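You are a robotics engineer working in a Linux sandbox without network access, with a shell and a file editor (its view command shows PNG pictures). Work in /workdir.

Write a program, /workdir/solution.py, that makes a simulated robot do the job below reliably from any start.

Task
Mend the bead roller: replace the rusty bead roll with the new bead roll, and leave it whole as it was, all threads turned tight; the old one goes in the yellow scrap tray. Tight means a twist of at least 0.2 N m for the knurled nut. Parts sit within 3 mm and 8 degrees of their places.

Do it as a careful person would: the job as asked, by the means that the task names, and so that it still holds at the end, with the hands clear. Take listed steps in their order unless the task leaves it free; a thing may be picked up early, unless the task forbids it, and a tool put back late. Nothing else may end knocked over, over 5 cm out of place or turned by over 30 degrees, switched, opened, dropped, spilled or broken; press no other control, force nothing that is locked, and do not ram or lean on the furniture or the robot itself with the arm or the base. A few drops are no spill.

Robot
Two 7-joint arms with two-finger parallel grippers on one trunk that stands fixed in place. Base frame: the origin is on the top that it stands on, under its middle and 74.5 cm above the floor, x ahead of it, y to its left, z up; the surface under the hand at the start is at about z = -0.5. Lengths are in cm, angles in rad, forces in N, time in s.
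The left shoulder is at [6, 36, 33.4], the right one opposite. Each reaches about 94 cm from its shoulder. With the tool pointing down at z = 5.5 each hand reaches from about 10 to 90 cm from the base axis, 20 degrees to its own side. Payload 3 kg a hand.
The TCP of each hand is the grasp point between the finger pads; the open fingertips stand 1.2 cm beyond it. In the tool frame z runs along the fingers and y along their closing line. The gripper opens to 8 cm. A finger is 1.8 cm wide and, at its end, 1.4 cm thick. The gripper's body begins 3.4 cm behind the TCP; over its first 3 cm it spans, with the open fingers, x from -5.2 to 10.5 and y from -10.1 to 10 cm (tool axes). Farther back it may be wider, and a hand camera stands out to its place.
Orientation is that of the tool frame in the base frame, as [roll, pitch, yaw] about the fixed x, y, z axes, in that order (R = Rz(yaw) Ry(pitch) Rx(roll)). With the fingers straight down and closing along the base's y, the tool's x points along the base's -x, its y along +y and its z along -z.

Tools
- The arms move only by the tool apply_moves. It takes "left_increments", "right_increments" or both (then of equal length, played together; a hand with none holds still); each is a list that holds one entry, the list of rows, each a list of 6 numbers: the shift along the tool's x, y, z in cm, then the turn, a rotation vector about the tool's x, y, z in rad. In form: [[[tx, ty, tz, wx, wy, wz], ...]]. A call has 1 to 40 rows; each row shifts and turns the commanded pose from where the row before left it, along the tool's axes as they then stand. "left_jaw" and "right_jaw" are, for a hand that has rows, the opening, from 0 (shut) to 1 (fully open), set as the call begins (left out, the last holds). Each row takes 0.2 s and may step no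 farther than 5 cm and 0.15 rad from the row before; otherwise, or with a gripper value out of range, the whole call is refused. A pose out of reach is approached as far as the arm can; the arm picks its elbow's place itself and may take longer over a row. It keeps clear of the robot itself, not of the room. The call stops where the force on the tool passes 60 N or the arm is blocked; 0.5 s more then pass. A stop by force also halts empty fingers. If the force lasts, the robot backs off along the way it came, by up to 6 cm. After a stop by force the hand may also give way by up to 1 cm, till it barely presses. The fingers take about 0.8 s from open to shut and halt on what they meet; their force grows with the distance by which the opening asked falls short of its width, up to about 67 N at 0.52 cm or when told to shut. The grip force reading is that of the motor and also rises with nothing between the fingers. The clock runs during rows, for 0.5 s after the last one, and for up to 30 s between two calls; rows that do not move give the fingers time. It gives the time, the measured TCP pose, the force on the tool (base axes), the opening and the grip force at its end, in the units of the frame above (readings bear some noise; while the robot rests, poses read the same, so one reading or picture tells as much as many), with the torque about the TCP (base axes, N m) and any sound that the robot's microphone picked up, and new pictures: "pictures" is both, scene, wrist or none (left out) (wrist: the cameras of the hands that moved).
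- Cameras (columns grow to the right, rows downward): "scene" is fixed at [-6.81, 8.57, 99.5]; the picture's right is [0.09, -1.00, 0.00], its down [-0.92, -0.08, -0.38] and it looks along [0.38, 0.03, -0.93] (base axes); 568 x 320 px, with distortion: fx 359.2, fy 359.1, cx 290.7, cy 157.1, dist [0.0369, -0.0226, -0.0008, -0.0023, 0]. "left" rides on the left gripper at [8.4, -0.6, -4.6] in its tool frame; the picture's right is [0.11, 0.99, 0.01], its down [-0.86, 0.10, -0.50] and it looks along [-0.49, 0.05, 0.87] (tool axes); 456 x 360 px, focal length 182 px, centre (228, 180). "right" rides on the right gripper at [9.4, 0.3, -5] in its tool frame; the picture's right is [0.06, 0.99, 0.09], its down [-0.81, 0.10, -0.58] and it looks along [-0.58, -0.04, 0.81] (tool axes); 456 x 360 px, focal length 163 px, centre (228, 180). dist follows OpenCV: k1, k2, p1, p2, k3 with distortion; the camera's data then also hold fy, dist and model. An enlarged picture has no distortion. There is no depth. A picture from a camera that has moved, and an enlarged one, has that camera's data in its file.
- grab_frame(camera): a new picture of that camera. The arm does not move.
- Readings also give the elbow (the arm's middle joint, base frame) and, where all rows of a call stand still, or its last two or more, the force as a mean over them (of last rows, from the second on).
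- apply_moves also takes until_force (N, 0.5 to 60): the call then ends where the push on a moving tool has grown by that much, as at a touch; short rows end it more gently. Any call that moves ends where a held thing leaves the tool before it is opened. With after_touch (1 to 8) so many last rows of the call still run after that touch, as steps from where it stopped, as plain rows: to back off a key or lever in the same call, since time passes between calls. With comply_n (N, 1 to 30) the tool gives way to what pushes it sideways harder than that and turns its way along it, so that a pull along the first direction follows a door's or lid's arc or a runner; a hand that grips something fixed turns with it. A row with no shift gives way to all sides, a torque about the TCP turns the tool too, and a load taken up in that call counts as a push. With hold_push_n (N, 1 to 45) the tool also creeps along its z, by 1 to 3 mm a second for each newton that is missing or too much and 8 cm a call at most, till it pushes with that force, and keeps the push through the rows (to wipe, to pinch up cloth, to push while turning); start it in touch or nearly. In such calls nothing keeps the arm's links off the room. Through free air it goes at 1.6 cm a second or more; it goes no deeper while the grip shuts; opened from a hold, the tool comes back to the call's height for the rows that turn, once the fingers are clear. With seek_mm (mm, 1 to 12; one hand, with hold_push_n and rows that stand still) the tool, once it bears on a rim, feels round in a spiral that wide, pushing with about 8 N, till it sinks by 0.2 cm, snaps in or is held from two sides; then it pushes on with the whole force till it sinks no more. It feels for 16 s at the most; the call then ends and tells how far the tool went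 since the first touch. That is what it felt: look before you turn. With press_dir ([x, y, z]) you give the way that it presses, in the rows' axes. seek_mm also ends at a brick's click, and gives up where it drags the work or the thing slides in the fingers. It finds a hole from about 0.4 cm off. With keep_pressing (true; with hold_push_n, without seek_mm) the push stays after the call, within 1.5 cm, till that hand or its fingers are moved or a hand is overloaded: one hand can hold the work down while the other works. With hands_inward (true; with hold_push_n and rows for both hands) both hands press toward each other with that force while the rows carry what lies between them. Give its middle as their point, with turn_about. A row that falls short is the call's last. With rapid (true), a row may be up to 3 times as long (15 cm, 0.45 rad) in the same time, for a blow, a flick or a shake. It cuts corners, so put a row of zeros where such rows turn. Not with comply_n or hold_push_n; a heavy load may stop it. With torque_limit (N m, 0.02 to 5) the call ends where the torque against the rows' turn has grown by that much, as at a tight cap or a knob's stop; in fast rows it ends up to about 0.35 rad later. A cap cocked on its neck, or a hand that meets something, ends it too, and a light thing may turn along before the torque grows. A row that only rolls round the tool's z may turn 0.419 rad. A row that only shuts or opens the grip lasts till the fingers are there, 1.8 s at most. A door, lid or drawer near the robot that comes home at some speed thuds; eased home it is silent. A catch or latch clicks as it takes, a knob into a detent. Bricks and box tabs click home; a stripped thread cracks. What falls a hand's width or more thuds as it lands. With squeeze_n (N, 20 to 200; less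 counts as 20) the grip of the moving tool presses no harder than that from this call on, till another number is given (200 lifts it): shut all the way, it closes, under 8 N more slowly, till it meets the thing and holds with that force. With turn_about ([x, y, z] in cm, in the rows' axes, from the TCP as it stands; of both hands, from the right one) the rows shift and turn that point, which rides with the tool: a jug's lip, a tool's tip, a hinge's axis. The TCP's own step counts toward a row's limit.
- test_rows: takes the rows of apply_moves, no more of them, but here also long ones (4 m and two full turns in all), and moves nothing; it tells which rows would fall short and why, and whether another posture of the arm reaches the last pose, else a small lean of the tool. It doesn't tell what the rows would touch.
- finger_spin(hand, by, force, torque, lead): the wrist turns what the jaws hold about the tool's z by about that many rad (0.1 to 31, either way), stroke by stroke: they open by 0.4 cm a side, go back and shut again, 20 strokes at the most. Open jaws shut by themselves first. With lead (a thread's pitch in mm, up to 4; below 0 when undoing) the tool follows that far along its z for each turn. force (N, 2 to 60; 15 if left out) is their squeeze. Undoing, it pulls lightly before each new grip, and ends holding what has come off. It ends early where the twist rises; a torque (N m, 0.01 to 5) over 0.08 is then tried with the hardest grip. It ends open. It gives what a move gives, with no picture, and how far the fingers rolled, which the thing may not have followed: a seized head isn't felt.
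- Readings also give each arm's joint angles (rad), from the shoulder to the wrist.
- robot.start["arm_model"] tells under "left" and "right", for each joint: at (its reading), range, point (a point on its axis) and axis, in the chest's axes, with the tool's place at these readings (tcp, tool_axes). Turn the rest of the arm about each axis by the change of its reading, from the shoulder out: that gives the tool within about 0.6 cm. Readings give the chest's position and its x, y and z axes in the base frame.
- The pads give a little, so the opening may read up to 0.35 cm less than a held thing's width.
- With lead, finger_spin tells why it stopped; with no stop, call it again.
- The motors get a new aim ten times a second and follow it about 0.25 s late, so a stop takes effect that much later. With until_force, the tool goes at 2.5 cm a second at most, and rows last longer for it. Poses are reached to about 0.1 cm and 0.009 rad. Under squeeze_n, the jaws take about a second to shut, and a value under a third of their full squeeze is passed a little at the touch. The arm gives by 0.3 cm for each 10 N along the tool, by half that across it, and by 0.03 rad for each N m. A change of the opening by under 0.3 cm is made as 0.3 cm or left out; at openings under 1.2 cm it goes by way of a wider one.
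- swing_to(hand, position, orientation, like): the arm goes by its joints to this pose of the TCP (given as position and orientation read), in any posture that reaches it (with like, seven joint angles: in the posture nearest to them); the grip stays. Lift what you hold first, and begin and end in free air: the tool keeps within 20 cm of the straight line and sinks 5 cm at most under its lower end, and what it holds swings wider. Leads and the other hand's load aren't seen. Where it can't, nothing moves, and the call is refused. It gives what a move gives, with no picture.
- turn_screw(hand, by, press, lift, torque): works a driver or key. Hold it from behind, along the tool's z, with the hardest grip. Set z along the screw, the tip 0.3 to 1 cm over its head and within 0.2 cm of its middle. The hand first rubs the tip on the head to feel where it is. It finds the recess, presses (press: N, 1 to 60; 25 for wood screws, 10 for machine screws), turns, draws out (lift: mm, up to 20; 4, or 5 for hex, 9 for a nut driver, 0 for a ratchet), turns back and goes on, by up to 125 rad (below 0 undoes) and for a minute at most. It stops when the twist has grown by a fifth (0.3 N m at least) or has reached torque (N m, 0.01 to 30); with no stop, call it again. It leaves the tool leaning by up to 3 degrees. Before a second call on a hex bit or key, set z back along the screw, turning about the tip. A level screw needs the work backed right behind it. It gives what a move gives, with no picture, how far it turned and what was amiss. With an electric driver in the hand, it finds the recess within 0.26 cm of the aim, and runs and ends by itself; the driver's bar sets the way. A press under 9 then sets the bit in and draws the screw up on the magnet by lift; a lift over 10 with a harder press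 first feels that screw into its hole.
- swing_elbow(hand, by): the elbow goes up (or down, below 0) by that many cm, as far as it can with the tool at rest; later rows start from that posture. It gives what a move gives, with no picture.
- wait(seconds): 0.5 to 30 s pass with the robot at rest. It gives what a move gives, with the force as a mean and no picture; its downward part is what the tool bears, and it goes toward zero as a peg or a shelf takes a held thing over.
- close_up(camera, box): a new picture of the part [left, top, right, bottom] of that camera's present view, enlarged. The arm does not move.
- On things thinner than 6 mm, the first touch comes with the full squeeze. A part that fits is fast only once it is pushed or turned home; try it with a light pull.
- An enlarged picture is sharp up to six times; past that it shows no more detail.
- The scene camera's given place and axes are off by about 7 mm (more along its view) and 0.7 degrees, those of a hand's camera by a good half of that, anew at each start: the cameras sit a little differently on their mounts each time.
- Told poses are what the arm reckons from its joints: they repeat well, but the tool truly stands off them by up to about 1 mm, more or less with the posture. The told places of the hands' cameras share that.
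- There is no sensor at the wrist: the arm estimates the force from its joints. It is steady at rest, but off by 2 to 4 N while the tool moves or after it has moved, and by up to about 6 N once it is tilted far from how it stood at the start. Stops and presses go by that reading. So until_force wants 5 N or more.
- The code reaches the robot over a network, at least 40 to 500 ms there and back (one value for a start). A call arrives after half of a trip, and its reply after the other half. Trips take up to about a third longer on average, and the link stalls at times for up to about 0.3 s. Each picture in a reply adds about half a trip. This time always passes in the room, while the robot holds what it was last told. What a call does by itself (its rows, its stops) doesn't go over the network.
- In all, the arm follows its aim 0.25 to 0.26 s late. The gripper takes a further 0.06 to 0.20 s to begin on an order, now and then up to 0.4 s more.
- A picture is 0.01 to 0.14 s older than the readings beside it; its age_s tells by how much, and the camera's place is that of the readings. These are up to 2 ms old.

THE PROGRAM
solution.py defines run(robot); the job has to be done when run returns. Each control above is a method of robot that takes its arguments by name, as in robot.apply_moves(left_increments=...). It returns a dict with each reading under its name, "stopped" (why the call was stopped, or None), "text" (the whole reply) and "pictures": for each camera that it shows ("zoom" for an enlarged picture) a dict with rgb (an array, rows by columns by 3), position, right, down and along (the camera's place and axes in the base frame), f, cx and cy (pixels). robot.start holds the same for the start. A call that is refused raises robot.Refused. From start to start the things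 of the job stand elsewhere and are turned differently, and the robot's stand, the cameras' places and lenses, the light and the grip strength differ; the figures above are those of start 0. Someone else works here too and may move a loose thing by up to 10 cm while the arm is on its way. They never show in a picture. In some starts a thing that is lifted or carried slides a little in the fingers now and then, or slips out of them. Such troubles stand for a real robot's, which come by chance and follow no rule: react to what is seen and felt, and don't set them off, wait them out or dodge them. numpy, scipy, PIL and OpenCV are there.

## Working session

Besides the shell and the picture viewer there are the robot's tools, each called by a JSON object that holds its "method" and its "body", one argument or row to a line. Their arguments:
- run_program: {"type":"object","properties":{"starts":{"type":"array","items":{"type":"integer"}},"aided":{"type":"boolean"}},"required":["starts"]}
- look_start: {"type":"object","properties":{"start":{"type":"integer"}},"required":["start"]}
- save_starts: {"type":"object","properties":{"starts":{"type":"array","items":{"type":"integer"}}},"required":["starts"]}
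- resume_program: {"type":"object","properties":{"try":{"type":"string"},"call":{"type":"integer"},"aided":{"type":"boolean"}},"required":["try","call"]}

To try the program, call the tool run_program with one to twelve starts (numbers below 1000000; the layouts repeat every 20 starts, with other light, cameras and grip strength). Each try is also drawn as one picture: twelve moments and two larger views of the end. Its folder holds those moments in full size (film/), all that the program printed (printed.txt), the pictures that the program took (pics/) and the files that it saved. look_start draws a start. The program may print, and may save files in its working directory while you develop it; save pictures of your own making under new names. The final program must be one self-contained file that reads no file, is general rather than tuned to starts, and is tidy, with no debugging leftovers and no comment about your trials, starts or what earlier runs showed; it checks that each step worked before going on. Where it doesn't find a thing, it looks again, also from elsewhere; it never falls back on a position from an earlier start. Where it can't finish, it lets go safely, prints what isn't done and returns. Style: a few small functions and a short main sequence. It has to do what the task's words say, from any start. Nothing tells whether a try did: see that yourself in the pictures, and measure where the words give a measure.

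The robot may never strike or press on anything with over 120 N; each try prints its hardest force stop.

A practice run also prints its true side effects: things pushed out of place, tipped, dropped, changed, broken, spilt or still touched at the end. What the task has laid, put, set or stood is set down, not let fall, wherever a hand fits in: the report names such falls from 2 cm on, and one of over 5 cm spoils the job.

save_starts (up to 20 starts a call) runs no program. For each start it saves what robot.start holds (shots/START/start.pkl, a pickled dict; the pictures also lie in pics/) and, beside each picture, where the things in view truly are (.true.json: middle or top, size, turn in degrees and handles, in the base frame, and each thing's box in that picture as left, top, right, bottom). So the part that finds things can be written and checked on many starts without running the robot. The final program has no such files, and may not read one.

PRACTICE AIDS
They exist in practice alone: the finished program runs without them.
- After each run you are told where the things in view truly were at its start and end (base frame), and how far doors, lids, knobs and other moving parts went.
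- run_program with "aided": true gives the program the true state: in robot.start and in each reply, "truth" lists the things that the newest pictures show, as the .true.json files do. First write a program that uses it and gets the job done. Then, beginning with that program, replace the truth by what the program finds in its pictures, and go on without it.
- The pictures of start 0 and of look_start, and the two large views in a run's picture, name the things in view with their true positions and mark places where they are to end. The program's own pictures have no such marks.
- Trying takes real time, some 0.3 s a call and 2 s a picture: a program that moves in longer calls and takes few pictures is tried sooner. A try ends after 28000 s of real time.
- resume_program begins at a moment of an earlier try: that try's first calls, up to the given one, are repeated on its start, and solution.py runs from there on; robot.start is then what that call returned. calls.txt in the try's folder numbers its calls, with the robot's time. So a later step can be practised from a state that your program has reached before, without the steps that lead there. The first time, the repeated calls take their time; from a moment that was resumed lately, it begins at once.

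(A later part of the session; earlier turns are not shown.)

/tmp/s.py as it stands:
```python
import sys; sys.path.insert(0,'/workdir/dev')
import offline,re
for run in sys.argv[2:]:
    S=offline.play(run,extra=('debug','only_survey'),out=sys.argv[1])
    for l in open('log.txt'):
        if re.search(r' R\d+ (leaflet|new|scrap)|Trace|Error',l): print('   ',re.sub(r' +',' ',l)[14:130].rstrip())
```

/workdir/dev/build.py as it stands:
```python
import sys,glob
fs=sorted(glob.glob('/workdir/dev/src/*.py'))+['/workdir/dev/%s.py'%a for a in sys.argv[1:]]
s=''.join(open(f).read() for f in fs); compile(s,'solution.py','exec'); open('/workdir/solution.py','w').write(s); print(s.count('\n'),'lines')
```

```bash
cd /workdir && cat dev/src/5_*.py; cat dev/drops.py; cat dev/debug.py
```

```text
# ---------------------------------------------------------------- getting about and looking

RISES = (0, 2.5, 5, 8, 12, 17, 23, 30)
SEARCH = ((30, 5), (38, -22), (38, 36), (18, 12), (58, -25), (58, 48))
# How a part may slide and pivot between the fingers.
SLIPS = [pose((0, 0, slide), (0, side * pivot, 0))
         for pivot in (0.07, 0.15, 0.25, 0.4, 0.55) for side in (-1, 1) for slide in (0, 0.4)]


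def cheapest(prices, surcharge):
    """The least sum of price and surcharge, and its index. Only surcharges that may matter are worked out."""
    best = np.inf, 0
    for n in np.argsort(prices)[:600]:
        if prices[n] < best[0]:
            best = min(best, (prices[n] + surcharge(n), n))
    return best


def hand_points(opening, load=None):
    """Points on the hand and on what it holds, in tool axes."""
    held = [apply(load.local, load.skin)] if load else []
    return np.vstack([HAND_SKIN] + [apply(jaw, FINGER_SKIN) for jaw in jaws(opening)] + held)


def crowding(scene, points, margin, but=None):
    """Zero where the points keep the margin from the table and from all things but one, and one where they touch."""
    return max(0, 1 - scene.clearance(points.reshape(-1, 3), [but]) / margin) ** 2


def travel(scene, arm, goal, **options):
    """Takes the hand to the goal by the lowest way that is clear, with the other arm out of the way."""
    def way(rise, descent, bow):
        up = raised(arm.pose, rise)
        return np.array([up, *arm.path(up, raised(goal, descent), bow=bow)])

    def risk(hands):
        return 30 * arm.strain(hands).max() ** 2 + 200 * crowding(scene, apply(hands, points), 3, arm.load)

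    if scene.at_work is not arm:
        travel(scene, scene.at_work, scene.at_work.lookouts[0])
        scene.at_work = arm
    points = hand_points(max(arm.opening, options.get("opening", 0)), arm.load)[::2]
    shapes = box(RISES, RISES, (0, 6, -6, 12, -12))
    up, *across = hands = way(*shapes[cheapest(abs(shapes).sum(axis=1), lambda n: risk(way(*shapes[n])))[1]])
    if not arm.follow(arm.path(arm.pose, up) + across + arm.path(hands[-1], goal), **options):
        raise Trouble(f"the {arm.name} arm was stopped on its way")
    if norm(arm.wrist(arm.pose) - arm.wrist(goal)) > 1.5:
        arm.beyond_reach += [goal, arm.pose]
        arm.move(pose(6 * unit(place(arm.lookouts[0] - arm.pose))) @ arm.pose, stride=1, until_force=9)
        raise Trouble(f"the {arm.name} arm does not reach that far")


def look_round(scene, over, points=None):
    """Views from all round, with the hand as near to that place as it can be, and zooms on the points."""
    arm, views, shifts = scene.arms[int(over[1] > 28)], [], np.arange(-12, 13, 4)
    spots = over + box(shifts, shifts, RISES)
    for twist, back in ((0, 8), (-2, 0), (0, 0), (2, 0)):
        hands = arm.upright_at(spots, twist) @ pose((-back, 0, 0))
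        prices = norm(spots - over) + 20 * arm.strain(hands) ** 2
        _, best = cheapest(prices, lambda n: 200 * crowding(scene, apply(hands[n], hand_points(5)), 4))
        travel(scene, arm, hands[best], opening=5)
        views.append(arm.look())
        if points is not None:
            views[-1].zoom = arm.look(points)
    return views


def inspect(scene, thing, guess):
    """Looks closely at where the thing is guessed to be, and tells whether it is there."""
    middle, reach = apply(guess, thing.middle), thing.span / 2 + 1.5
    top = apply(guess, thing.corners)[:, 2].max()
    views = look_round(scene, np.append(middle[:2], top + (8 if thing.small else 14)), middle + box(reach, reach, 2.5))
    guesses = [T for T in scene.guesses(views, thing) if norm(place(T) - place(guess)) < reach + 2]
    leeway = TUMBLED if isinstance(thing, Part) else UNSIZED if scene.home is None else SHIFTED
    return scene.recognise(views, thing, guesses[:1 if thing.small else 4] or [guess], leeway, 0.9)


def find(scene, thing):
    """Looks for the thing from above where the hand is, then from elsewhere."""
    scene.at_work.rise_to(24)
    thing.lose()
    for x, y in (scene.at_work.pose[:2, 3], *SEARCH):
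        for guess in list(scene.guesses(look_round(scene, np.array([x, y, 28])), thing)):
            if inspect(scene, thing, guess):
                if thing.last_seen is not None and np.cos(heading(thing.pose) - heading(thing.last_seen)) < 0:
                    thing.put(thing.pose @ level((0, 0, 0), np.pi))
                if isinstance(thing, Part) and -0.3 < scene.over_seat(thing) < thing.depth + 0.3:
                    thing.put(thing.pose, scene.frame)
                return
    raise Trouble(f"the {thing.name} is nowhere to be seen")


def confirm(scene, thing, view):
    """Measures the thing from where the hand is. Gives how well it fits about where it was, or zero."""
    arm, was, is_part = view.arm, thing.local, isinstance(thing, Part)
    leeway = {arm: HELD, scene.frame: SEATED}.get(thing.carrier, LOOSE) if is_part else STANDING
    if thing.small:
        view.zoom = arm.look(apply(thing.pose, thing.corners))
    tries = [(was, leeway, NEAR), (was, np.multiply(leeway, 3), WIDE)]
    tries += [(slip @ was, leeway, NEAR) for slip in SLIPS if thing is arm.load]
    fits = [(0, was)]
    for start, *search in tries:
        thing.local = start
        fits.append((scene.measure([view], thing, *search), thing.local))
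        if fits[-1][0] > WELL_BORNE_OUT * is_part:
            break
    merit, thing.local = max(fits, key=lambda fit: fit[0])
    return merit


def check(scene, *things):
    """Measures the things. One that has gone is found anew, and the step has to begin again."""
    view = scene.at_work.look()
    for thing in things:
        if not confirm(scene, thing, view):
            if thing is not view.arm.load:
                find(scene, thing)
            raise Trouble(f"the {thing.name} was not where it had been")


def overlook(scene):
    """Takes both hands over the table, calibrates their cameras and finds the large things. Gives the views."""
    right, left = scene.arms
    views = []
    for arm in scene.arms:
        arm.rise_to(35)
    for arm, lookout, opening in ((right, 2, 8), (left, 1, 8), (left, 0, 3), (right, 1, 3)):
        scene.at_work = arm
        arm.move(arm.lookouts[lookout], opening=opening)
        views.append(arm.look())
        arm.finger_views.append(arm.look(apply(arm.pose, box(1, opening / 2 + 1.6, (-2, TIP)))))
    for arm in scene.arms:
        calibrate_on_fingers(arm)
    for view in views:
        scene.note_mat(view)
    for thing in scene.things[:4]:
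        guesses = list(scene.guesses(views, thing))
        if guesses and not scene.recognise(views, thing, guesses, UNSIZED):
            thing.put(guesses[0])
    return views


def size_up(scene):
    """Looks at the roller from all round. Finds the height of the table, and gives the size of the roller."""
    frame = scene.frame
    views = look_round(scene, apply(frame.pose, (0, 0, 18)), apply(frame.pose, frame.corners))
    frame.reshape([piece * frame.span / 20 for piece in FRAME + [BAR[0] + (0, 0, 9.4)]])
    if not scene.measure(views, frame, UNSIZED[:7] + (0,), WIDE):
        frame.lose()
        raise Trouble("the bead roller was not where it had been")
    calibrate_on_frame(frame, scene.at_work, [view.zoom for view in views])
    frame.reshape([piece * frame.span / 20 for piece in FRAME])
    scene.height, scene.home = frame.pose[2, 3], frame.pose
    for thing in set(scene.stands) & set(scene.known()):
        thing.put(raised(thing.pose, scene.height - thing.pose[2, 3]))
    return frame.span / 20

# practice probe: lets each part fall once per step somewhere along its (planned, clear) way, to exercise the recovery
_rng = np.random.default_rng(); _follow = Arm.follow; _attempt = attempt
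def attempt(step, scene, *parts):
    _D['drop'] = True
    return _attempt(step, scene, *parts)
def _f(self, poses, **options):
    if self.load and _D['drop'] and not options and len(poses) >= 3 and norm(place(poses[0] - poses[-1])[:2]) > 6:
        _D['drop'] = False; k = int(_rng.integers(0, len(poses) + 1))
        if k: _follow(self, poses[:k])
        part = self.unload(); part.lose()
        _follow(self, poses[k:k + 2], opening=part.width + 0.8)
        raise Trouble('DROP ' + part.name[:3])
    return _follow(self, poses, **options)
Arm.follow = _f
import builtins as _b
def print(*a, **k):
    if 'file' in k or 'DROP' not in str(a): _b.print(*a, **k)


# ================================================================ debugging wrapper (development only)
import time as _time, pickle as _pickle, traceback as _tb, os as _os
np.set_printoptions(precision=2, suppress=True, linewidth=200)
_D = dict(clock=0, calls=0, truth=[], n=0, depth=0, pics=0, quiet=0, shares=[])
_LOG = open('log.txt', 'w'); _REC = open('replies.pkl', 'wb')
def _log(*a):
    print('%6.1f %3d' % (_D['clock'], _D['calls']), ' ' * _D['depth'], *a, file=_LOG, flush=True)
_NAMES = {'bead roller': 'bead roller frame', 'keeper': 'bearing keeper', 'rusty roll': 'rusty bead roll', 'new roll': 'new bead roll', 'leaflet': 'bead roller leaflet'}
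def _err(thing):
    if thing.lost: return 'lost'
    c = apply(thing.pose, thing.middle)
    ts = [t for t in _D['truth'] if t['name'] == _NAMES.get(thing.name, thing.name) and 'centre' in t]
    if not ts: return 'at %s' % c
    t = min(ts, key=lambda t: norm(c - t['centre']))
    return 'ERR %s yaw %.0f tilt %s/%.0f' % (c - t['centre'], np.degrees(wrap(2 * (heading(thing.pose) - np.radians(t['yaw']))) / 2), t['tilt'], np.degrees(tilt(thing.pose)))
def _record(k, kw, r):
    r = dict(r); r['pictures'] = {c: {a: b for a, b in p.items() if a != 'rgb'} for c, p in (r.get('pictures') or {}).items()}
    _pickle.dump((k, kw, r), _REC); _REC.flush()
class _Robot:
    def __init__(s, r): s.r = r; s.start = r.start; s.Refused = r.Refused; _record('start', {}, r.start)
    def __getattr__(s, k):
        f = getattr(s.r, k)
        def g(**kw):
            try: r = f(**kw)
            except s.Refused as e:
                _log('!! REFUSED', k, e); _record(k, kw, dict(refused=str(e))); raise
            _record(k, kw, r); _D['calls'] += 1; _D['clock'] = r.get('clock', _D['clock'])
            if r.get('pictures'):
                _D['pics'] += 1; names = {t['name'] for t in r.get('truth') or []}
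                _D['truth'] = (r.get('truth') or []) + [t for t in _D['truth'] if t['name'] not in names]
            else:
                h = kw.get('hand') or ('left' if 'left_increments' in kw else 'right')
                if h + '_position' in r:
                    rows = kw.get(h + '_increments', [[]])[0]
                    _log('.', k[:6], h[0], len(rows), {a: (round(b, 2) if isinstance(b, float) else b) for a, b in kw.items() if 'incr' not in a and a not in ('hand', 'turn_about', 'position', 'orientation', 'like')} or '', np.array(r[h + '_position']), 'F', np.array(r[h + '_ft_force']), 'Mz', r[h + '_moment'][2], 'w', r[h + '_gripper_width'], 'q', np.array(r[h + '_joint angles']), (r['stopped'] or '')[:150], *[l for l in r['text'].split('\n') if 'sound' in l or 'heard' in l or 'short' in l])
            return r
        return g
def _trace(name):
    f = globals()[name]
    def g(*a, **k):
        _log('>', name, *[x.name for x in a if isinstance(x, (Thing, Arm))]); _D['depth'] += 1
        try:
            r = f(*a, **k)
            if isinstance(r, (bool, float, np.floating, np.bool_)): _log('=', name, round(float(r), 3))
            return r
        except Trouble as t:
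            if not hasattr(t, 'told'): t.told = 1; _log('!! TROUBLE', t)
            raise
        finally: _D['depth'] -= 1
    g.__name__ = name; globals()[name] = g
for _n in 'overlook size_up withdraw unscrew lay_aside scrap fit start_thread screw_on find inspect turn_over put_on_mat reach_for lift lower holds_fast guide_in twist_home slide_roller'.split():
    if _n in globals(): _trace(_n)
_share = share
def share(*a):
    r = _share(*a); _D['shares'] = _D['shares'][-1:] + [r]; return r
_edge_votes = edge_votes
def edge_votes(view, things, which):
    _D['last'] = _D.get('last', [])[-3:] + [(view, things)]; return _edge_votes(view, things, which)
def _overlay(pairs, name):
    ims = []
    for view, things in pairs:
        im = (255 * (view.rgb / 255.) ** 0.7).astype(np.uint8)
        pts, nr = edge_points(view, things, 0, 3) if things else ([], [])
        if len(pts):
            px = view.pixels(apply(things[0][1], pts)); g, w = nearest_edges(view, px, nr, 3)
            for p, ok in zip(px.round().astype(int), (abs(g) < 1.2) & (w > 0.2)): im[p[1], p[0]] = (0, 255, 0) if ok else (255, 0, 0)
        ims.append(cv2.resize(im, (456, 360), interpolation=cv2.INTER_AREA) if len(pairs) > 1 else im)
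    cv2.imwrite(name, np.hstack(ims)[..., ::-1], [cv2.IMWRITE_JPEG_QUALITY, 92])
_measure = Scene.measure
def _m(self, views, thing, leeway, reaches=NEAR):
    before = thing.local.copy(); t = _time.process_time()
    ok = _measure(self, views, thing, leeway, reaches)
    if _D['quiet']:
        _D['tries'].append((round(float(ok), 2), np.array(_D['shares']), _err(thing))); return ok
    d = inv(before) @ thing.local; _D['n'] += 1
    _log('m%03d' % _D['n'], thing.name, 'OK' if ok else 'NO', getattr(thing.carrier, 'name', '-')[:5], 'sc', np.array(_D['shares']), 'd', place(thing.local) - place(before), np.round(turn_of(d), 3).tolist(), _err(thing), '%.1fs' % (_time.process_time() - t))
    _overlay(_D['last'][-len(views):], 'm%03d.jpg' % _D['n'])
    return ok
Scene.measure = _m
_recognise = Scene.recognise
def _r(self, views, thing, guesses, *a):
    t = _time.process_time(); _D['quiet'] += 1; _D['tries'] = []
    try: ok = _recognise(self, views, thing, guesses, *a)
    finally: _D['quiet'] -= 1
    _D['n'] += 1; tries = sorted(_D['tries'], key=lambda x: -x[1] @ (1, .45))
    _log('R%03d' % _D['n'], thing.name, 'OK' if ok else 'NO', len(guesses), len(tries), _err(thing), '%.1fs' % (_time.process_time() - t), *['%s' % x[1] for x in tries[:3]])
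    _overlay([(v.zoom, [] if thing.lost else [(thing.solids, v.zoom.from_base @ thing.pose)] + self.in_the_way(v.zoom, [thing])) for v in views], 'm%03d.jpg' % _D['n'])
    return ok
Scene.recognise = _r
_choose = choose_grip
def choose_grip(scene, part, *a, **k):
    t = _time.process_time(); cost, arm, grip = _choose(scene, part, *a, **k); h = part.pose @ grip
    _log('grip %.1f' % cost, arm.name, place(h), 'in part', place(grip), 'lean %.2f twist %.2f strain %.2f clear %.2f' % (lean(h), arm.twist(h), arm.strain(h), scene.clearance(apply(h, hand_points(part.width + SLACK)), [part])), '%.1fs' % (_time.process_time() - t))
    return cost, arm, grip
_scene_init = Scene.__init__
def _i(self, robot):
    _D['scene'] = self; _scene_init(self, robot)
Scene.__init__ = _i
_run = run
def run(robot):
    t = _time.time()
    try: _run(_Robot(robot))
    except Exception: _log(_tb.format_exc()); print(_tb.format_exc()[-700:])
    print('clock %.0f calls %d pics %d real %.0f cpu %.0f' % (_D['clock'], _D['calls'], _D['pics'], _time.time() - t, _time.process_time()))
```

```bash
cd /workdir && cat dev/src/6_*.py
```

```text
# ---------------------------------------------------------------- taking and putting

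SLACK = 1.2
YAWS = np.arange(24) * np.pi / 12
PITCHES = np.linspace(-0.575, 0.925, 13)
TOO_HARD = 30


def best_hand(scene, arm, hands, part, prices=0, swings=(pose(),)):
    """The cost and the index of the easiest of these poses for a hand round the part, with room for the swings."""
    points, swung = hand_points(part.width + SLACK, arm.load), hands[:, None] @ swings
    prices = prices + 10 * arm.strain(swung).max(axis=1) ** 2 + 0.1 * abs(arm.twist(hands)) + 1e4 * (lean(hands) > 1)
    return cheapest(prices, lambda n: TOO_HARD * crowding(scene, apply(swung[n], points), 0.15, part)
                    + 15 * crowding(scene, apply(swung[n], HAND_SKIN), 1, part))


def choose_grip(scene, part, goal=None, twist=None, grips=None):
    """The cost, the arm and the grip that best suit the part where it is and, if there is one, at the goal."""
    best = np.inf, None, None
    for arm, grip in itertools.product(scene.arms, grips or part.grips):
        here = part.pose @ part.turns @ grip
        prices = 10 * lean(here) ** 2 + abs(grip[0, 3]) + 1 + arm.side
        if twist is not None:
            prices += 8 * abs(arm.twist(here) - twist)
        if min(prices + 10 * arm.strain(here) ** 2) < best[0]:
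            cost, n = best_hand(scene, arm, here, part, prices)
            if goal is not None and cost < best[0]:
                there = raised(goal, 0.3) @ part.turns @ grip
                cost += best_hand(scene, arm, there, part, 10 * lean(there) ** 2)[0]
            best = min(best, (cost, arm, part.turns[n] @ grip), key=lambda option: option[0])
    return best


def reach_for(scene, part, cost, arm, grip):
    """Brings the open hand round the part, looking at it on the way."""
    if cost > 2 * TOO_HARD:
        part.lose()
        raise Trouble(f"no hand can get at the {part.name}")
    near = [thing for thing in scene.stands if not thing.lost and thing.gaps([place(part.pose)]) < 2]
    travel(scene, arm, drawn_back(part.pose @ grip, 7), opening=part.width + SLACK)
    arm.unwind()
    for way in ((6, 5, 4, 3), (2.4, 1.8, 1.3, 0.9, 0.55, 0.3, 0.12, 0)):
        check(scene, *near, part)
        hands = [drawn_back(part.pose @ grip, by) for by in way]
        arm.follow(arm.path(arm.pose, hands[0]) + hands[1:], until_force=9)
        if norm(place(arm.pose) - place(hands[-1])) > 0.5:
            arm.move(drawn_back(arm.pose, 5))
            arm.beyond_reach.append(hands[-1])
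            raise Trouble(f"the hand met something on its way to the {part.name}")


def let_go(arm, part):
    arm.follow([arm.pose, drawn_back(arm.pose, 2), drawn_back(arm.pose, 4)], opening=part.width + SLACK)


def shut_on(arm, part, rows=(), squeeze=None, **options):
    """Shuts the jaws on the part and runs the rows."""
    arm.play([STILL, *rows], opening=0, squeeze_n=squeeze or part.squeeze, **options)
    if arm.opening < 0.4:
        let_go(arm, part)
        raise Trouble(f"the fingers missed the {part.name}")


def lift(arm, part, grip):
    """Draws up the part that the jaws have shut on, and so lined up between them."""
    miss = place(inv(arm.pose) @ part.pose @ grip)
    arm.load, part.carrier, part.local = part, arm, pose(miss * (1, 0, 1)) @ inv(grip)
    if not arm.move(raised(arm.pose, part.depth + 0.5), stride=0.5, until_force=15):
        let_go(arm, arm.unload())
        part.lose()
        raise Trouble(f"the {part.name} does not come free")


def pick_up(scene, part, cost, arm, grip):
    reach_for(scene, part, cost, arm, grip)
    shut_on(arm, part)
    lift(arm, part, grip)
    return arm


def take(scene, part, goal):
    """Gives the arm that holds the part fit for the goal. A part that lies badly for that is first laid elsewhere."""
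    if isinstance(part.carrier, Arm):
        return part.carrier
    if not (part.carrier or part.small) and choose_grip(scene, part, goal)[0] > TOO_HARD / 3:
        put_on_mat(scene, pick_up(scene, part, *choose_grip(scene, part)))
    return pick_up(scene, part, *choose_grip(scene, part, goal))


def lower(arm, hand, beyond=0.6):
    """Lowers the hand to that pose, or so far beyond, till it feels a touch. Gives how high over it that is."""
    height = arm.pose[2, 3] - hand[2, 3] - 0.2
    heights = [*np.arange(height, 0.5, -0.3), *np.arange(min(height, 0.4), -0.7, -0.12)]
    arm.follow([raised(hand, h) for h in heights if h > -beyond] + [raised(hand, -beyond)], until_force=6)
    return arm.pose[2, 3] - hand[2, 3]


def headroom(part, hands):
    """How far hands that open round the part may sink from these poses before they come too near a floor at zero."""
    return np.minimum(apply(hands, hand_points(part.width + SLACK))[..., 2].min(axis=-1) - 0.1,
                      apply(hands, HAND_SKIN)[..., 2].min(axis=-1) - 0.4)


def set_down(scene, arm, spots, prices, stands=(), lies=None, swings=(pose(),)):
    """Sets the held part down on the best of the spots, and looks how it has come to lie."""
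    part = arm.load
    lies = lies or [lie for lie in part.lies[0] @ part.turns if lie[0, 0] > 0.99 and lean(lie @ inv(part.local)) < 0.7]
    lies = lies or [part.resting(part.pose)]
    goals = np.vstack([spread(spots, YAWS, lie) for lie in lies])
    hands = raised(goals, 0.8) @ inv(part.local)
    prices = np.repeat(prices - 10 * headroom(part, lies @ inv(part.local)).clip(None, 0)[:, None], len(YAWS))
    prices += 10 * lean(hands) ** 2 + abs(arm.twist(hands) - arm.twist(arm.pose))
    goal = goals[best_hand(scene, arm, hands, part, prices, swings)[1]]
    travel(scene, arm, raised(goal, 4.5) @ inv(part.local))
    if stands:
        check(scene, *stands)
    confirm(scene, part, arm.look())
    hand = goal @ inv(part.local)
    arm.move(raised(hand, 2), until_force=9)
    lower(arm, hand, min(0.6, headroom(part, part.resting(goal) @ inv(part.local))))
    let_go(arm, arm.unload())
    if confirm(scene, part, arm.look()) < 1.1:
        find(scene, part)


def put_on_mat(scene, arm, **how):
    """Lays the held part on the bare mat, close by, within easy reach and with room round it."""
    part = arm.load
    free = (TABLE % 3 == 0).all(axis=1) & (scene.room > min(part.span / 2 + 2, scene.room.max() - 2.5))
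    spots = TABLE[free] + (0, 0, scene.height)
    prices = (0.25 * norm(spots - place(arm.pose)) + 0.7 * (part.span / 2 + 7 - scene.room[free]).clip(0)
              + 20 * arm.strain(arm.upright_at(spots)))
    for thing in scene.known([part]):
        wish = part.span / 2 + (7 if np.ptp(thing.corners[:, 2]) > 5 else 5)
        prices += (wish - thing.gaps(spots)).clip(0) ** 2 / 3
    set_down(scene, arm, spots, prices, **how)


# ---------------------------------------------------------------- parts that have fallen

def leaning_grips(part):
    """Hand poses at each of the PITCHES that close across the part, however it lies."""
    axes = np.vstack([(part.pose @ turn)[:3, :3].T for turn in part.turns]) if part.small else [
        unit(np.cross(part.pose[:3, 0], (0, 0, 1)))]
    yaws = {round(np.arctan2(y, x) + side * np.pi / 2, 2) for x, y, z in axes if abs(z) < 0.6 for side in (-1, 1)}
    yaws.update(YAWS if part.small else ())
    hands = []
    for along in (0,) if part.small else (0, -2, 2, -5, 5):
        section = apply(part.pose, part.points if part.small else part.points * (0, 1, 1) + (along, 0, 0))
        middle = apply(part.pose, part.middle + (along, 0, 0))
        for yaw, pitch, gap in itertools.product(yaws, PITCHES, (0.25, 0.75)[:1 + (np.ptp(section[:, 2]) > 1.7)]):
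            height = section[:, 2].min() + gap + (TIP - PAD) * np.cos(pitch) + 0.85 * abs(np.sin(pitch))
            hands.append(drawn_back(pointing((*middle[:2], height), yaw, pitch), PAD))
    return np.array(hands)


def turn_over(scene, part):
    """Takes a fallen part as best it can, and sets it on the mat as nearly upright as the hand's leaning allows."""
    hands = leaning_grips(part)
    ends = np.array([pointing((0, 0, 0), 0, pitch) for pitch in PITCHES]
                    + [pose(turn=(np.pi + roll, 0, 0)) for roll in (-0.35, 0.35)])
    held = inv(hands) @ part.pose
    points, axes, ups = apply(held, part.points), (held[:, None] @ part.turns)[..., :3, :3], ends[:, 2, :3].T
    tilts = np.arccos((axes[..., 2] @ ups).max(axis=1).clip(-1, 1))
    gaps = ((points @ ups).min(axis=1) - headroom(part, ends)).clip(0)
    outcomes = 12 * tilts + 60 * (tilts - (1.7 if part.small else 1.2)).clip(0) + 10 * gaps + 0.4 * lean(ends)
    askew = np.arccos(abs(axes[..., 1, :]).max(axis=(1, 2)).clip(0, 1))
    too_wide = (abs(points[..., 1]).max(axis=1) + 0.15 - (part.width + SLACK) / 2).clip(0)
    prices = outcomes.min(axis=1) + 15 * askew + 100 * too_wide + 2 * lean(hands) + norm(points.mean(axis=1))
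    options = [(*best_hand(scene, arm, hands, part, prices + arm.side), arm) for arm in scene.arms]
    cost, n, arm = min(options, key=lambda option: option[0])
    pick_up(scene, part, cost - prices[n], arm, inv(held[n]))
    end = outcomes[n].argmin()
    swings = [pose(), *inv(ends[end]) @ ends[1:-2:5]] if tilts[n, end] > 0.4 else [pose()]
    put_on_mat(scene, arm, lies=[part.resting(ends[end] @ part.local)], swings=swings)


def set_right(scene, part):
    """Sees to it that a loose part is found, and that it lies upright where a hand can take it."""
    for _ in range(8):
        if part.lost:
            find(scene, part)
        upright = tilt(part.pose @ part.turns).min() < 0.2
        if part.carrier or upright and choose_grip(scene, part)[0] < TOO_HARD:
            return
        turn_over(scene, part)
    raise Trouble(f"the {part.name} does not stay upright")


# ---------------------------------------------------------------- the steps of the job

STROKE, TIGHT, FIRMLY = 3.77, 0.2, 1.2
# How the hand shifts its aim, in its own axes, after each time that a part has missed its seat.
NUDGES = [(x, y, 0) for x, y in ((0, 0), (0.1, 0), (-0.1, 0), (0, 0.1), (0, -0.1), (0.2, 0), (-0.2, 0), (0, 0))]


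def lay_aside(scene, part):
    if part.carrier or scene.frame.gaps(apply(part.pose, part.skin)).min() < 1:
        put_on_mat(scene, take(scene, part, scene.seat(part)))


def scrap(scene, roll):
    tray = scene.tray
    arm = take(scene, roll, raised(tray.pose, 4))
    spots = scene.floor(apply(tray.pose, box((-2, 0, 2), (-1.5, 0, 1.5), [0])))
    set_down(scene, arm, spots, norm(spots - place(tray.pose)), [tray])
    if tray.bounds.distance(apply(inv(tray.pose) @ raised(roll.pose, -1), box(5, [0], [0]))).max() > 0:
        raise Trouble("the rusty roll does not lie in the tray")


def guide_in(scene, arm, part, stop=0.0, twist=None):
    """Lowers the held part to that height over its seat, by sight and then by touch. Tells whether it stops there."""
    def hand_at(height):
        return raised(scene.seat(part) @ turn, height) @ inv(part.local)

    hands = raised(scene.seat(part), stop) @ part.turns @ inv(part.local)
    off_twist = 0 if twist is None else 8 * abs(arm.twist(hands) - twist)
    turn = part.turns[best_hand(scene, arm, hands, part, 10 * lean(hands) ** 2 + off_twist)[1]]
    travel(scene, arm, hand_at(part.depth + 3.5))
    for height in (1.3, 0.5):
        check(scene, scene.frame, part)
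        arm.move(hand_at(part.depth + height), stride=0.5, until_force=9)
    check(scene, scene.frame)
    for _ in range(3):
        height = lower(arm, hand_at(stop) @ pose(NUDGES[part.misses]))
        if not 0.3 < height < part.depth - 1:
            break
    part.misses += abs(height) > 0.4
    return abs(height) <= 0.4


def check_seated(scene, part):
    check(scene, scene.frame, part)
    if abs(scene.over_seat(part)) > 0.3:
        raise Trouble(f"the {part.name} is not in its seat")


def fit(scene, part):
    if part.carrier is scene.frame and abs(scene.over_seat(part)) < 0.2:
        return
    arm = take(scene, part, scene.seat(part))
    if not guide_in(scene, arm, part):
        arm.move(raised(arm.pose, part.depth + 1), stride=0.5)
        raise Trouble(f"the {part.name} has not gone home")
    let_go(arm, arm.unload(scene.frame))
    check_seated(scene, part)


def turning(angle, step=0.419, lead=PITCH):
    """Rows that roll the hand by that angle, tightening if it is positive, and follow the thread."""
    n = int(np.ceil(abs(angle) / step))
    return [[0, 0, lead * angle / n / (2 * np.pi), 0, 0, angle / n]] * n


def pressing(depth):
    """Rows that bear down on the nut, which keeps the roller from turning along, or that let up again."""
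    return [STILL] * 2 + [[0, 0, depth / 8, 0, 0, 0]] * 8


def stroke(arm, nut, rows, **options):
    """Grips the nut and turns it, and keeps count of its height."""
    before = arm.twist(arm.pose)
    shut_on(arm, nut, rows, **options)
    nut.local = raised(nut.local, (arm.twist(arm.pose) - before) * PITCH / (2 * np.pi))


def swing_back(arm, nut, twist):
    """Opens the jaws, and takes the hand back to that twist and to the height at which it grips the nut."""
    sunk = float((nut.pose @ nut.grips[0] - arm.pose)[2, 3])
    rows = [STILL, [0, 0, -sunk * (abs(sunk) > 0.12), 0, 0, 0]] + turning(float(arm.twist(arm.pose) - twist), lead=0)
    arm.play(rows, opening=nut.width + SLACK)


def holds_fast(arm):
    """Tries what the jaws hold with a light pull."""
    before = arm.pose[2, 3]
    arm.play([[0, 0, -0.3, 0, 0, 0]])
    if arm.pose[2, 3] - before > 0.15:
        return False
    arm.play([[0, 0, 0.3, 0, 0, 0]])
    return True


def unscrew(scene, nut):
    if nut.carrier is not scene.frame:
        return
    cost, arm, grip = choose_grip(scene, nut, twist=-STROKE / 2)
    reach_for(scene, nut, cost, arm, grip)
    for _ in range(3):
        stroke(arm, nut, pressing(FIRMLY) + turning(-STROKE / 6, 0.07) + pressing(-FIRMLY), squeeze=200)
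        if not arm.stopped:
            break
    for n in range(18):
        swing_back(arm, nut, -STROKE / 2)
        if n == 0:
            check(scene, scene.frame)
        stroke(arm, nut, turning(-STROKE))
        if n >= 5 and not holds_fast(arm):
            nut.put(arm.pose @ inv(grip))
            return lift(arm, nut, grip)
    let_go(arm, nut)
    raise Trouble("the knurled nut does not come off")


def start_thread(scene, nut):
    arm = take(scene, nut, scene.seat(nut))
    on_stud = guide_in(scene, arm, nut, nut.depth, STROKE / 2)
    if on_stud:
        onto_stud = [0, 0, float(max(0, (nut.pose - scene.seat(nut))[2, 3] - nut.depth) + 0.1), 0, 0, 0]
        arm.play([onto_stud] + turning(STROKE), turn_about=place(nut.local).tolist())
    if not on_stud or not holds_fast(arm):
        arm.move(raised(arm.pose, 2))
        raise Trouble("the knurled nut has not caught its thread")
    let_go(arm, arm.unload(scene.frame))
    nut.local = raised(nut.seat, nut.depth - 0.15)


def twist_home(scene, arm, nut, felt):
    """One stroke in small steps. Tells whether the nut gets tight: it resists, or the pressed roller turns along."""
    stood, roller = scene.frame.pose, [thing for thing in scene.known() if thing.colour == scene.frame.colour]
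    shut_on(arm, nut, pressing(FIRMLY), squeeze=200)
    for row in turning(STROKE, 0.2):
        if arm.stopped or not arm.play([row]):
            return False
        felt.append(arm.torque)
        scene.snap([arm.look()], roller, place(nut.pose), np.linspace(-0.3, 0.3, 5), np.linspace(-0.25, 0.1, 36))
        turns_along = heading(inv(stood) @ scene.frame.pose) < -0.05
        resists = np.mean(felt[-2:]) - np.percentile(felt, 25) > 1.65 * TIGHT
        if turns_along or resists:
            break
    arm.play(([] if turns_along else turning(0.1, 0.04)) + pressing(-FIRMLY))
    return turns_along or resists


def screw_on(scene, nut):
    """Runs the nut nearly down with a light grip, and tightens it with a hard one."""
    if nut.carrier is not scene.frame:
        start_thread(scene, nut)
    cost, arm, grip = choose_grip(scene, nut, twist=STROKE / 2)
    reach_for(scene, nut, cost, arm, grip)
    for _ in range(14):
        angle = min(STROKE, ((nut.local - nut.seat)[2, 3] - 0.16) * 2 * np.pi / PITCH)
        if angle > 0.5:
            stroke(arm, nut, turning(float(angle)), squeeze=20, torque_limit=0.3)
            swing_back(arm, nut, STROKE / 2)
    felt = []
    for _ in range(6):
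        if twist_home(scene, arm, nut, felt):
            let_go(arm, nut)
            return check_seated(scene, nut)
        swing_back(arm, nut, STROKE / 2)
    let_go(arm, nut)
    raise Trouble("the knurled nut does not get tight")


def slide_roller(scene, bar, goal):
    """Slides the roller by its bar to the goal, unless it stands about there."""
    def astray():
        return norm(apply(goal, frame.corners) - apply(frame.pose, frame.corners)).max()

    frame = scene.frame
    if astray() < 1.5:
        return
    grips = [pose((x, 0, 0)) @ grip for x in (0, -3, 3) for grip in bar.grips]
    cost, arm, grip = choose_grip(scene, bar, grips=grips)
    reach_for(scene, bar, cost, arm, grip)
    shut_on(arm, bar, squeeze=200)
    frame.put(frame.pose, arm)
    arm.move(goal @ inv(frame.local), stride=0.3, until_force=30)
    frame.put(level((*frame.pose[:2, 3], scene.height), heading(frame.pose)))
    let_go(arm, bar)
    check(scene, frame)
    if astray() > 1.5:
        raise Trouble("the bead roller has not slid all the way")


def bring_within_reach(scene, bar):
    """If a nut is too near the foot of an arm to be turned, slides the roller a little way over the bare mat."""
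    frame, steps = scene.frame, np.arange(-10, 11, 2)
    shifts = box(steps, steps, [0])
    goals = scene.home @ spread(shifts, [0], pose())
    prices = 0.5 * norm(shifts * (1, 1.5, 0)) + 4 * shifts.any(axis=1)
    for spots in apply(goals, box(0.4 * frame.span, [0], [11])).swapaxes(0, 1):
        prices += 30 * np.min([arm.strain(arm.upright_at(spots)) for arm in scene.arms], axis=0) ** 2
    others = [thing for thing in scene.known([frame]) if thing.carrier is not frame]
    with_hand = np.vstack([frame.skin] + mirrored([upright([(14, 11)], 0.4 * frame.span)]))
    _, best = cheapest(prices, lambda n: shifts[n].any() * sum(
        10 * max(0, 3 - thing.gaps(apply(goals[n], with_hand)).min()) for thing in others))
    slide_roller(scene, bar, goals[best])


def put_back(scene, bar):
    slide_roller(scene, bar, scene.home)


def attempt(step, scene, *parts):
    """Does a step. If it goes wrong, the hand is emptied and the step begins anew from what is then seen."""
    for failures in range(8):
        try:
            if failures and scene.at_work.load:
                put_on_mat(scene, scene.at_work)
            for thing in (scene.frame, scene.tray):
                if thing.lost and step not in (overlook, withdraw):
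                    find(scene, thing)
            for part in parts:
                set_right(scene, part)
            return step(scene, *parts)
        except Trouble as trouble:
            if failures == 7:
                raise
            print(f"Trying again: {trouble}.")


def survey(scene):
    """Finds everything on the table, and gives the parts."""
    views = attempt(overlook, scene)
    nuts, bar, keepers, old, new = make_parts(attempt(size_up, scene))
    for part in (*nuts, bar, *keepers, old):
        part.put(scene.seat(part), scene.frame)
    scene.things += [*nuts, bar, *keepers, old, new]
    if not scene.recognise(views, new, list(scene.guesses(views, new)), LOOSE):
        find(scene, new)
    return nuts, bar, keepers, old, new


def withdraw(scene):
    """Sets down what a hand may still hold, and takes it clear of the work."""
    arm = scene.at_work
    if arm.load:
        put_on_mat(scene, arm)
    travel(scene, scene.at_work, scene.at_work.lookouts[0])


def mend(scene, steps):
    """Lists the steps, and strikes each off when it is done."""
    nuts, bar, keepers, old, new = survey(scene)
    steps += [(bring_within_reach, bar)] + [(step, nut) for nut in nuts for step in (unscrew, lay_aside)]
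    steps += [(lay_aside, part) for part in (bar, *keepers)] + [(scrap, old)]
    steps += [(fit, part) for part in (new, *keepers, bar)] + [(screw_on, nut) for nut in nuts] + [(put_back, bar)]
    while steps:
        attempt(steps[0][0], scene, steps[0][1])
        del steps[0]


def run(robot):
    scene, steps = Scene(robot), []
    try:
        mend(scene, steps)
        print("The bead roller is mended.")
    except (Trouble, robot.Refused) as trouble:
        left = ", ".join(f"{step.__name__.replace('_', ' ')} ({part.name})" for step, part in steps)
        print(f"Giving up: {trouble}. Not done: {left or 'the whole job'}.")
    try:
        attempt(withdraw, scene)
    except (Trouble, robot.Refused) as trouble:
        print(f"The hands are not clear: {trouble}.")
```

```bash
cd /workdir && python3 dev/build.py debug drops && tail -5 solution.py && ls -d runs/03[3-9]* | sed 's/_start.*//' | sort -u
```

```text
1576 lines
    return _follow(self, poses, **options)
Arm.follow = _f
import builtins as _b
def print(*a, **k):
    if 'file' in k or 'DROP' not in str(a): _b.print(*a, **k)
runs/033
runs/034
```

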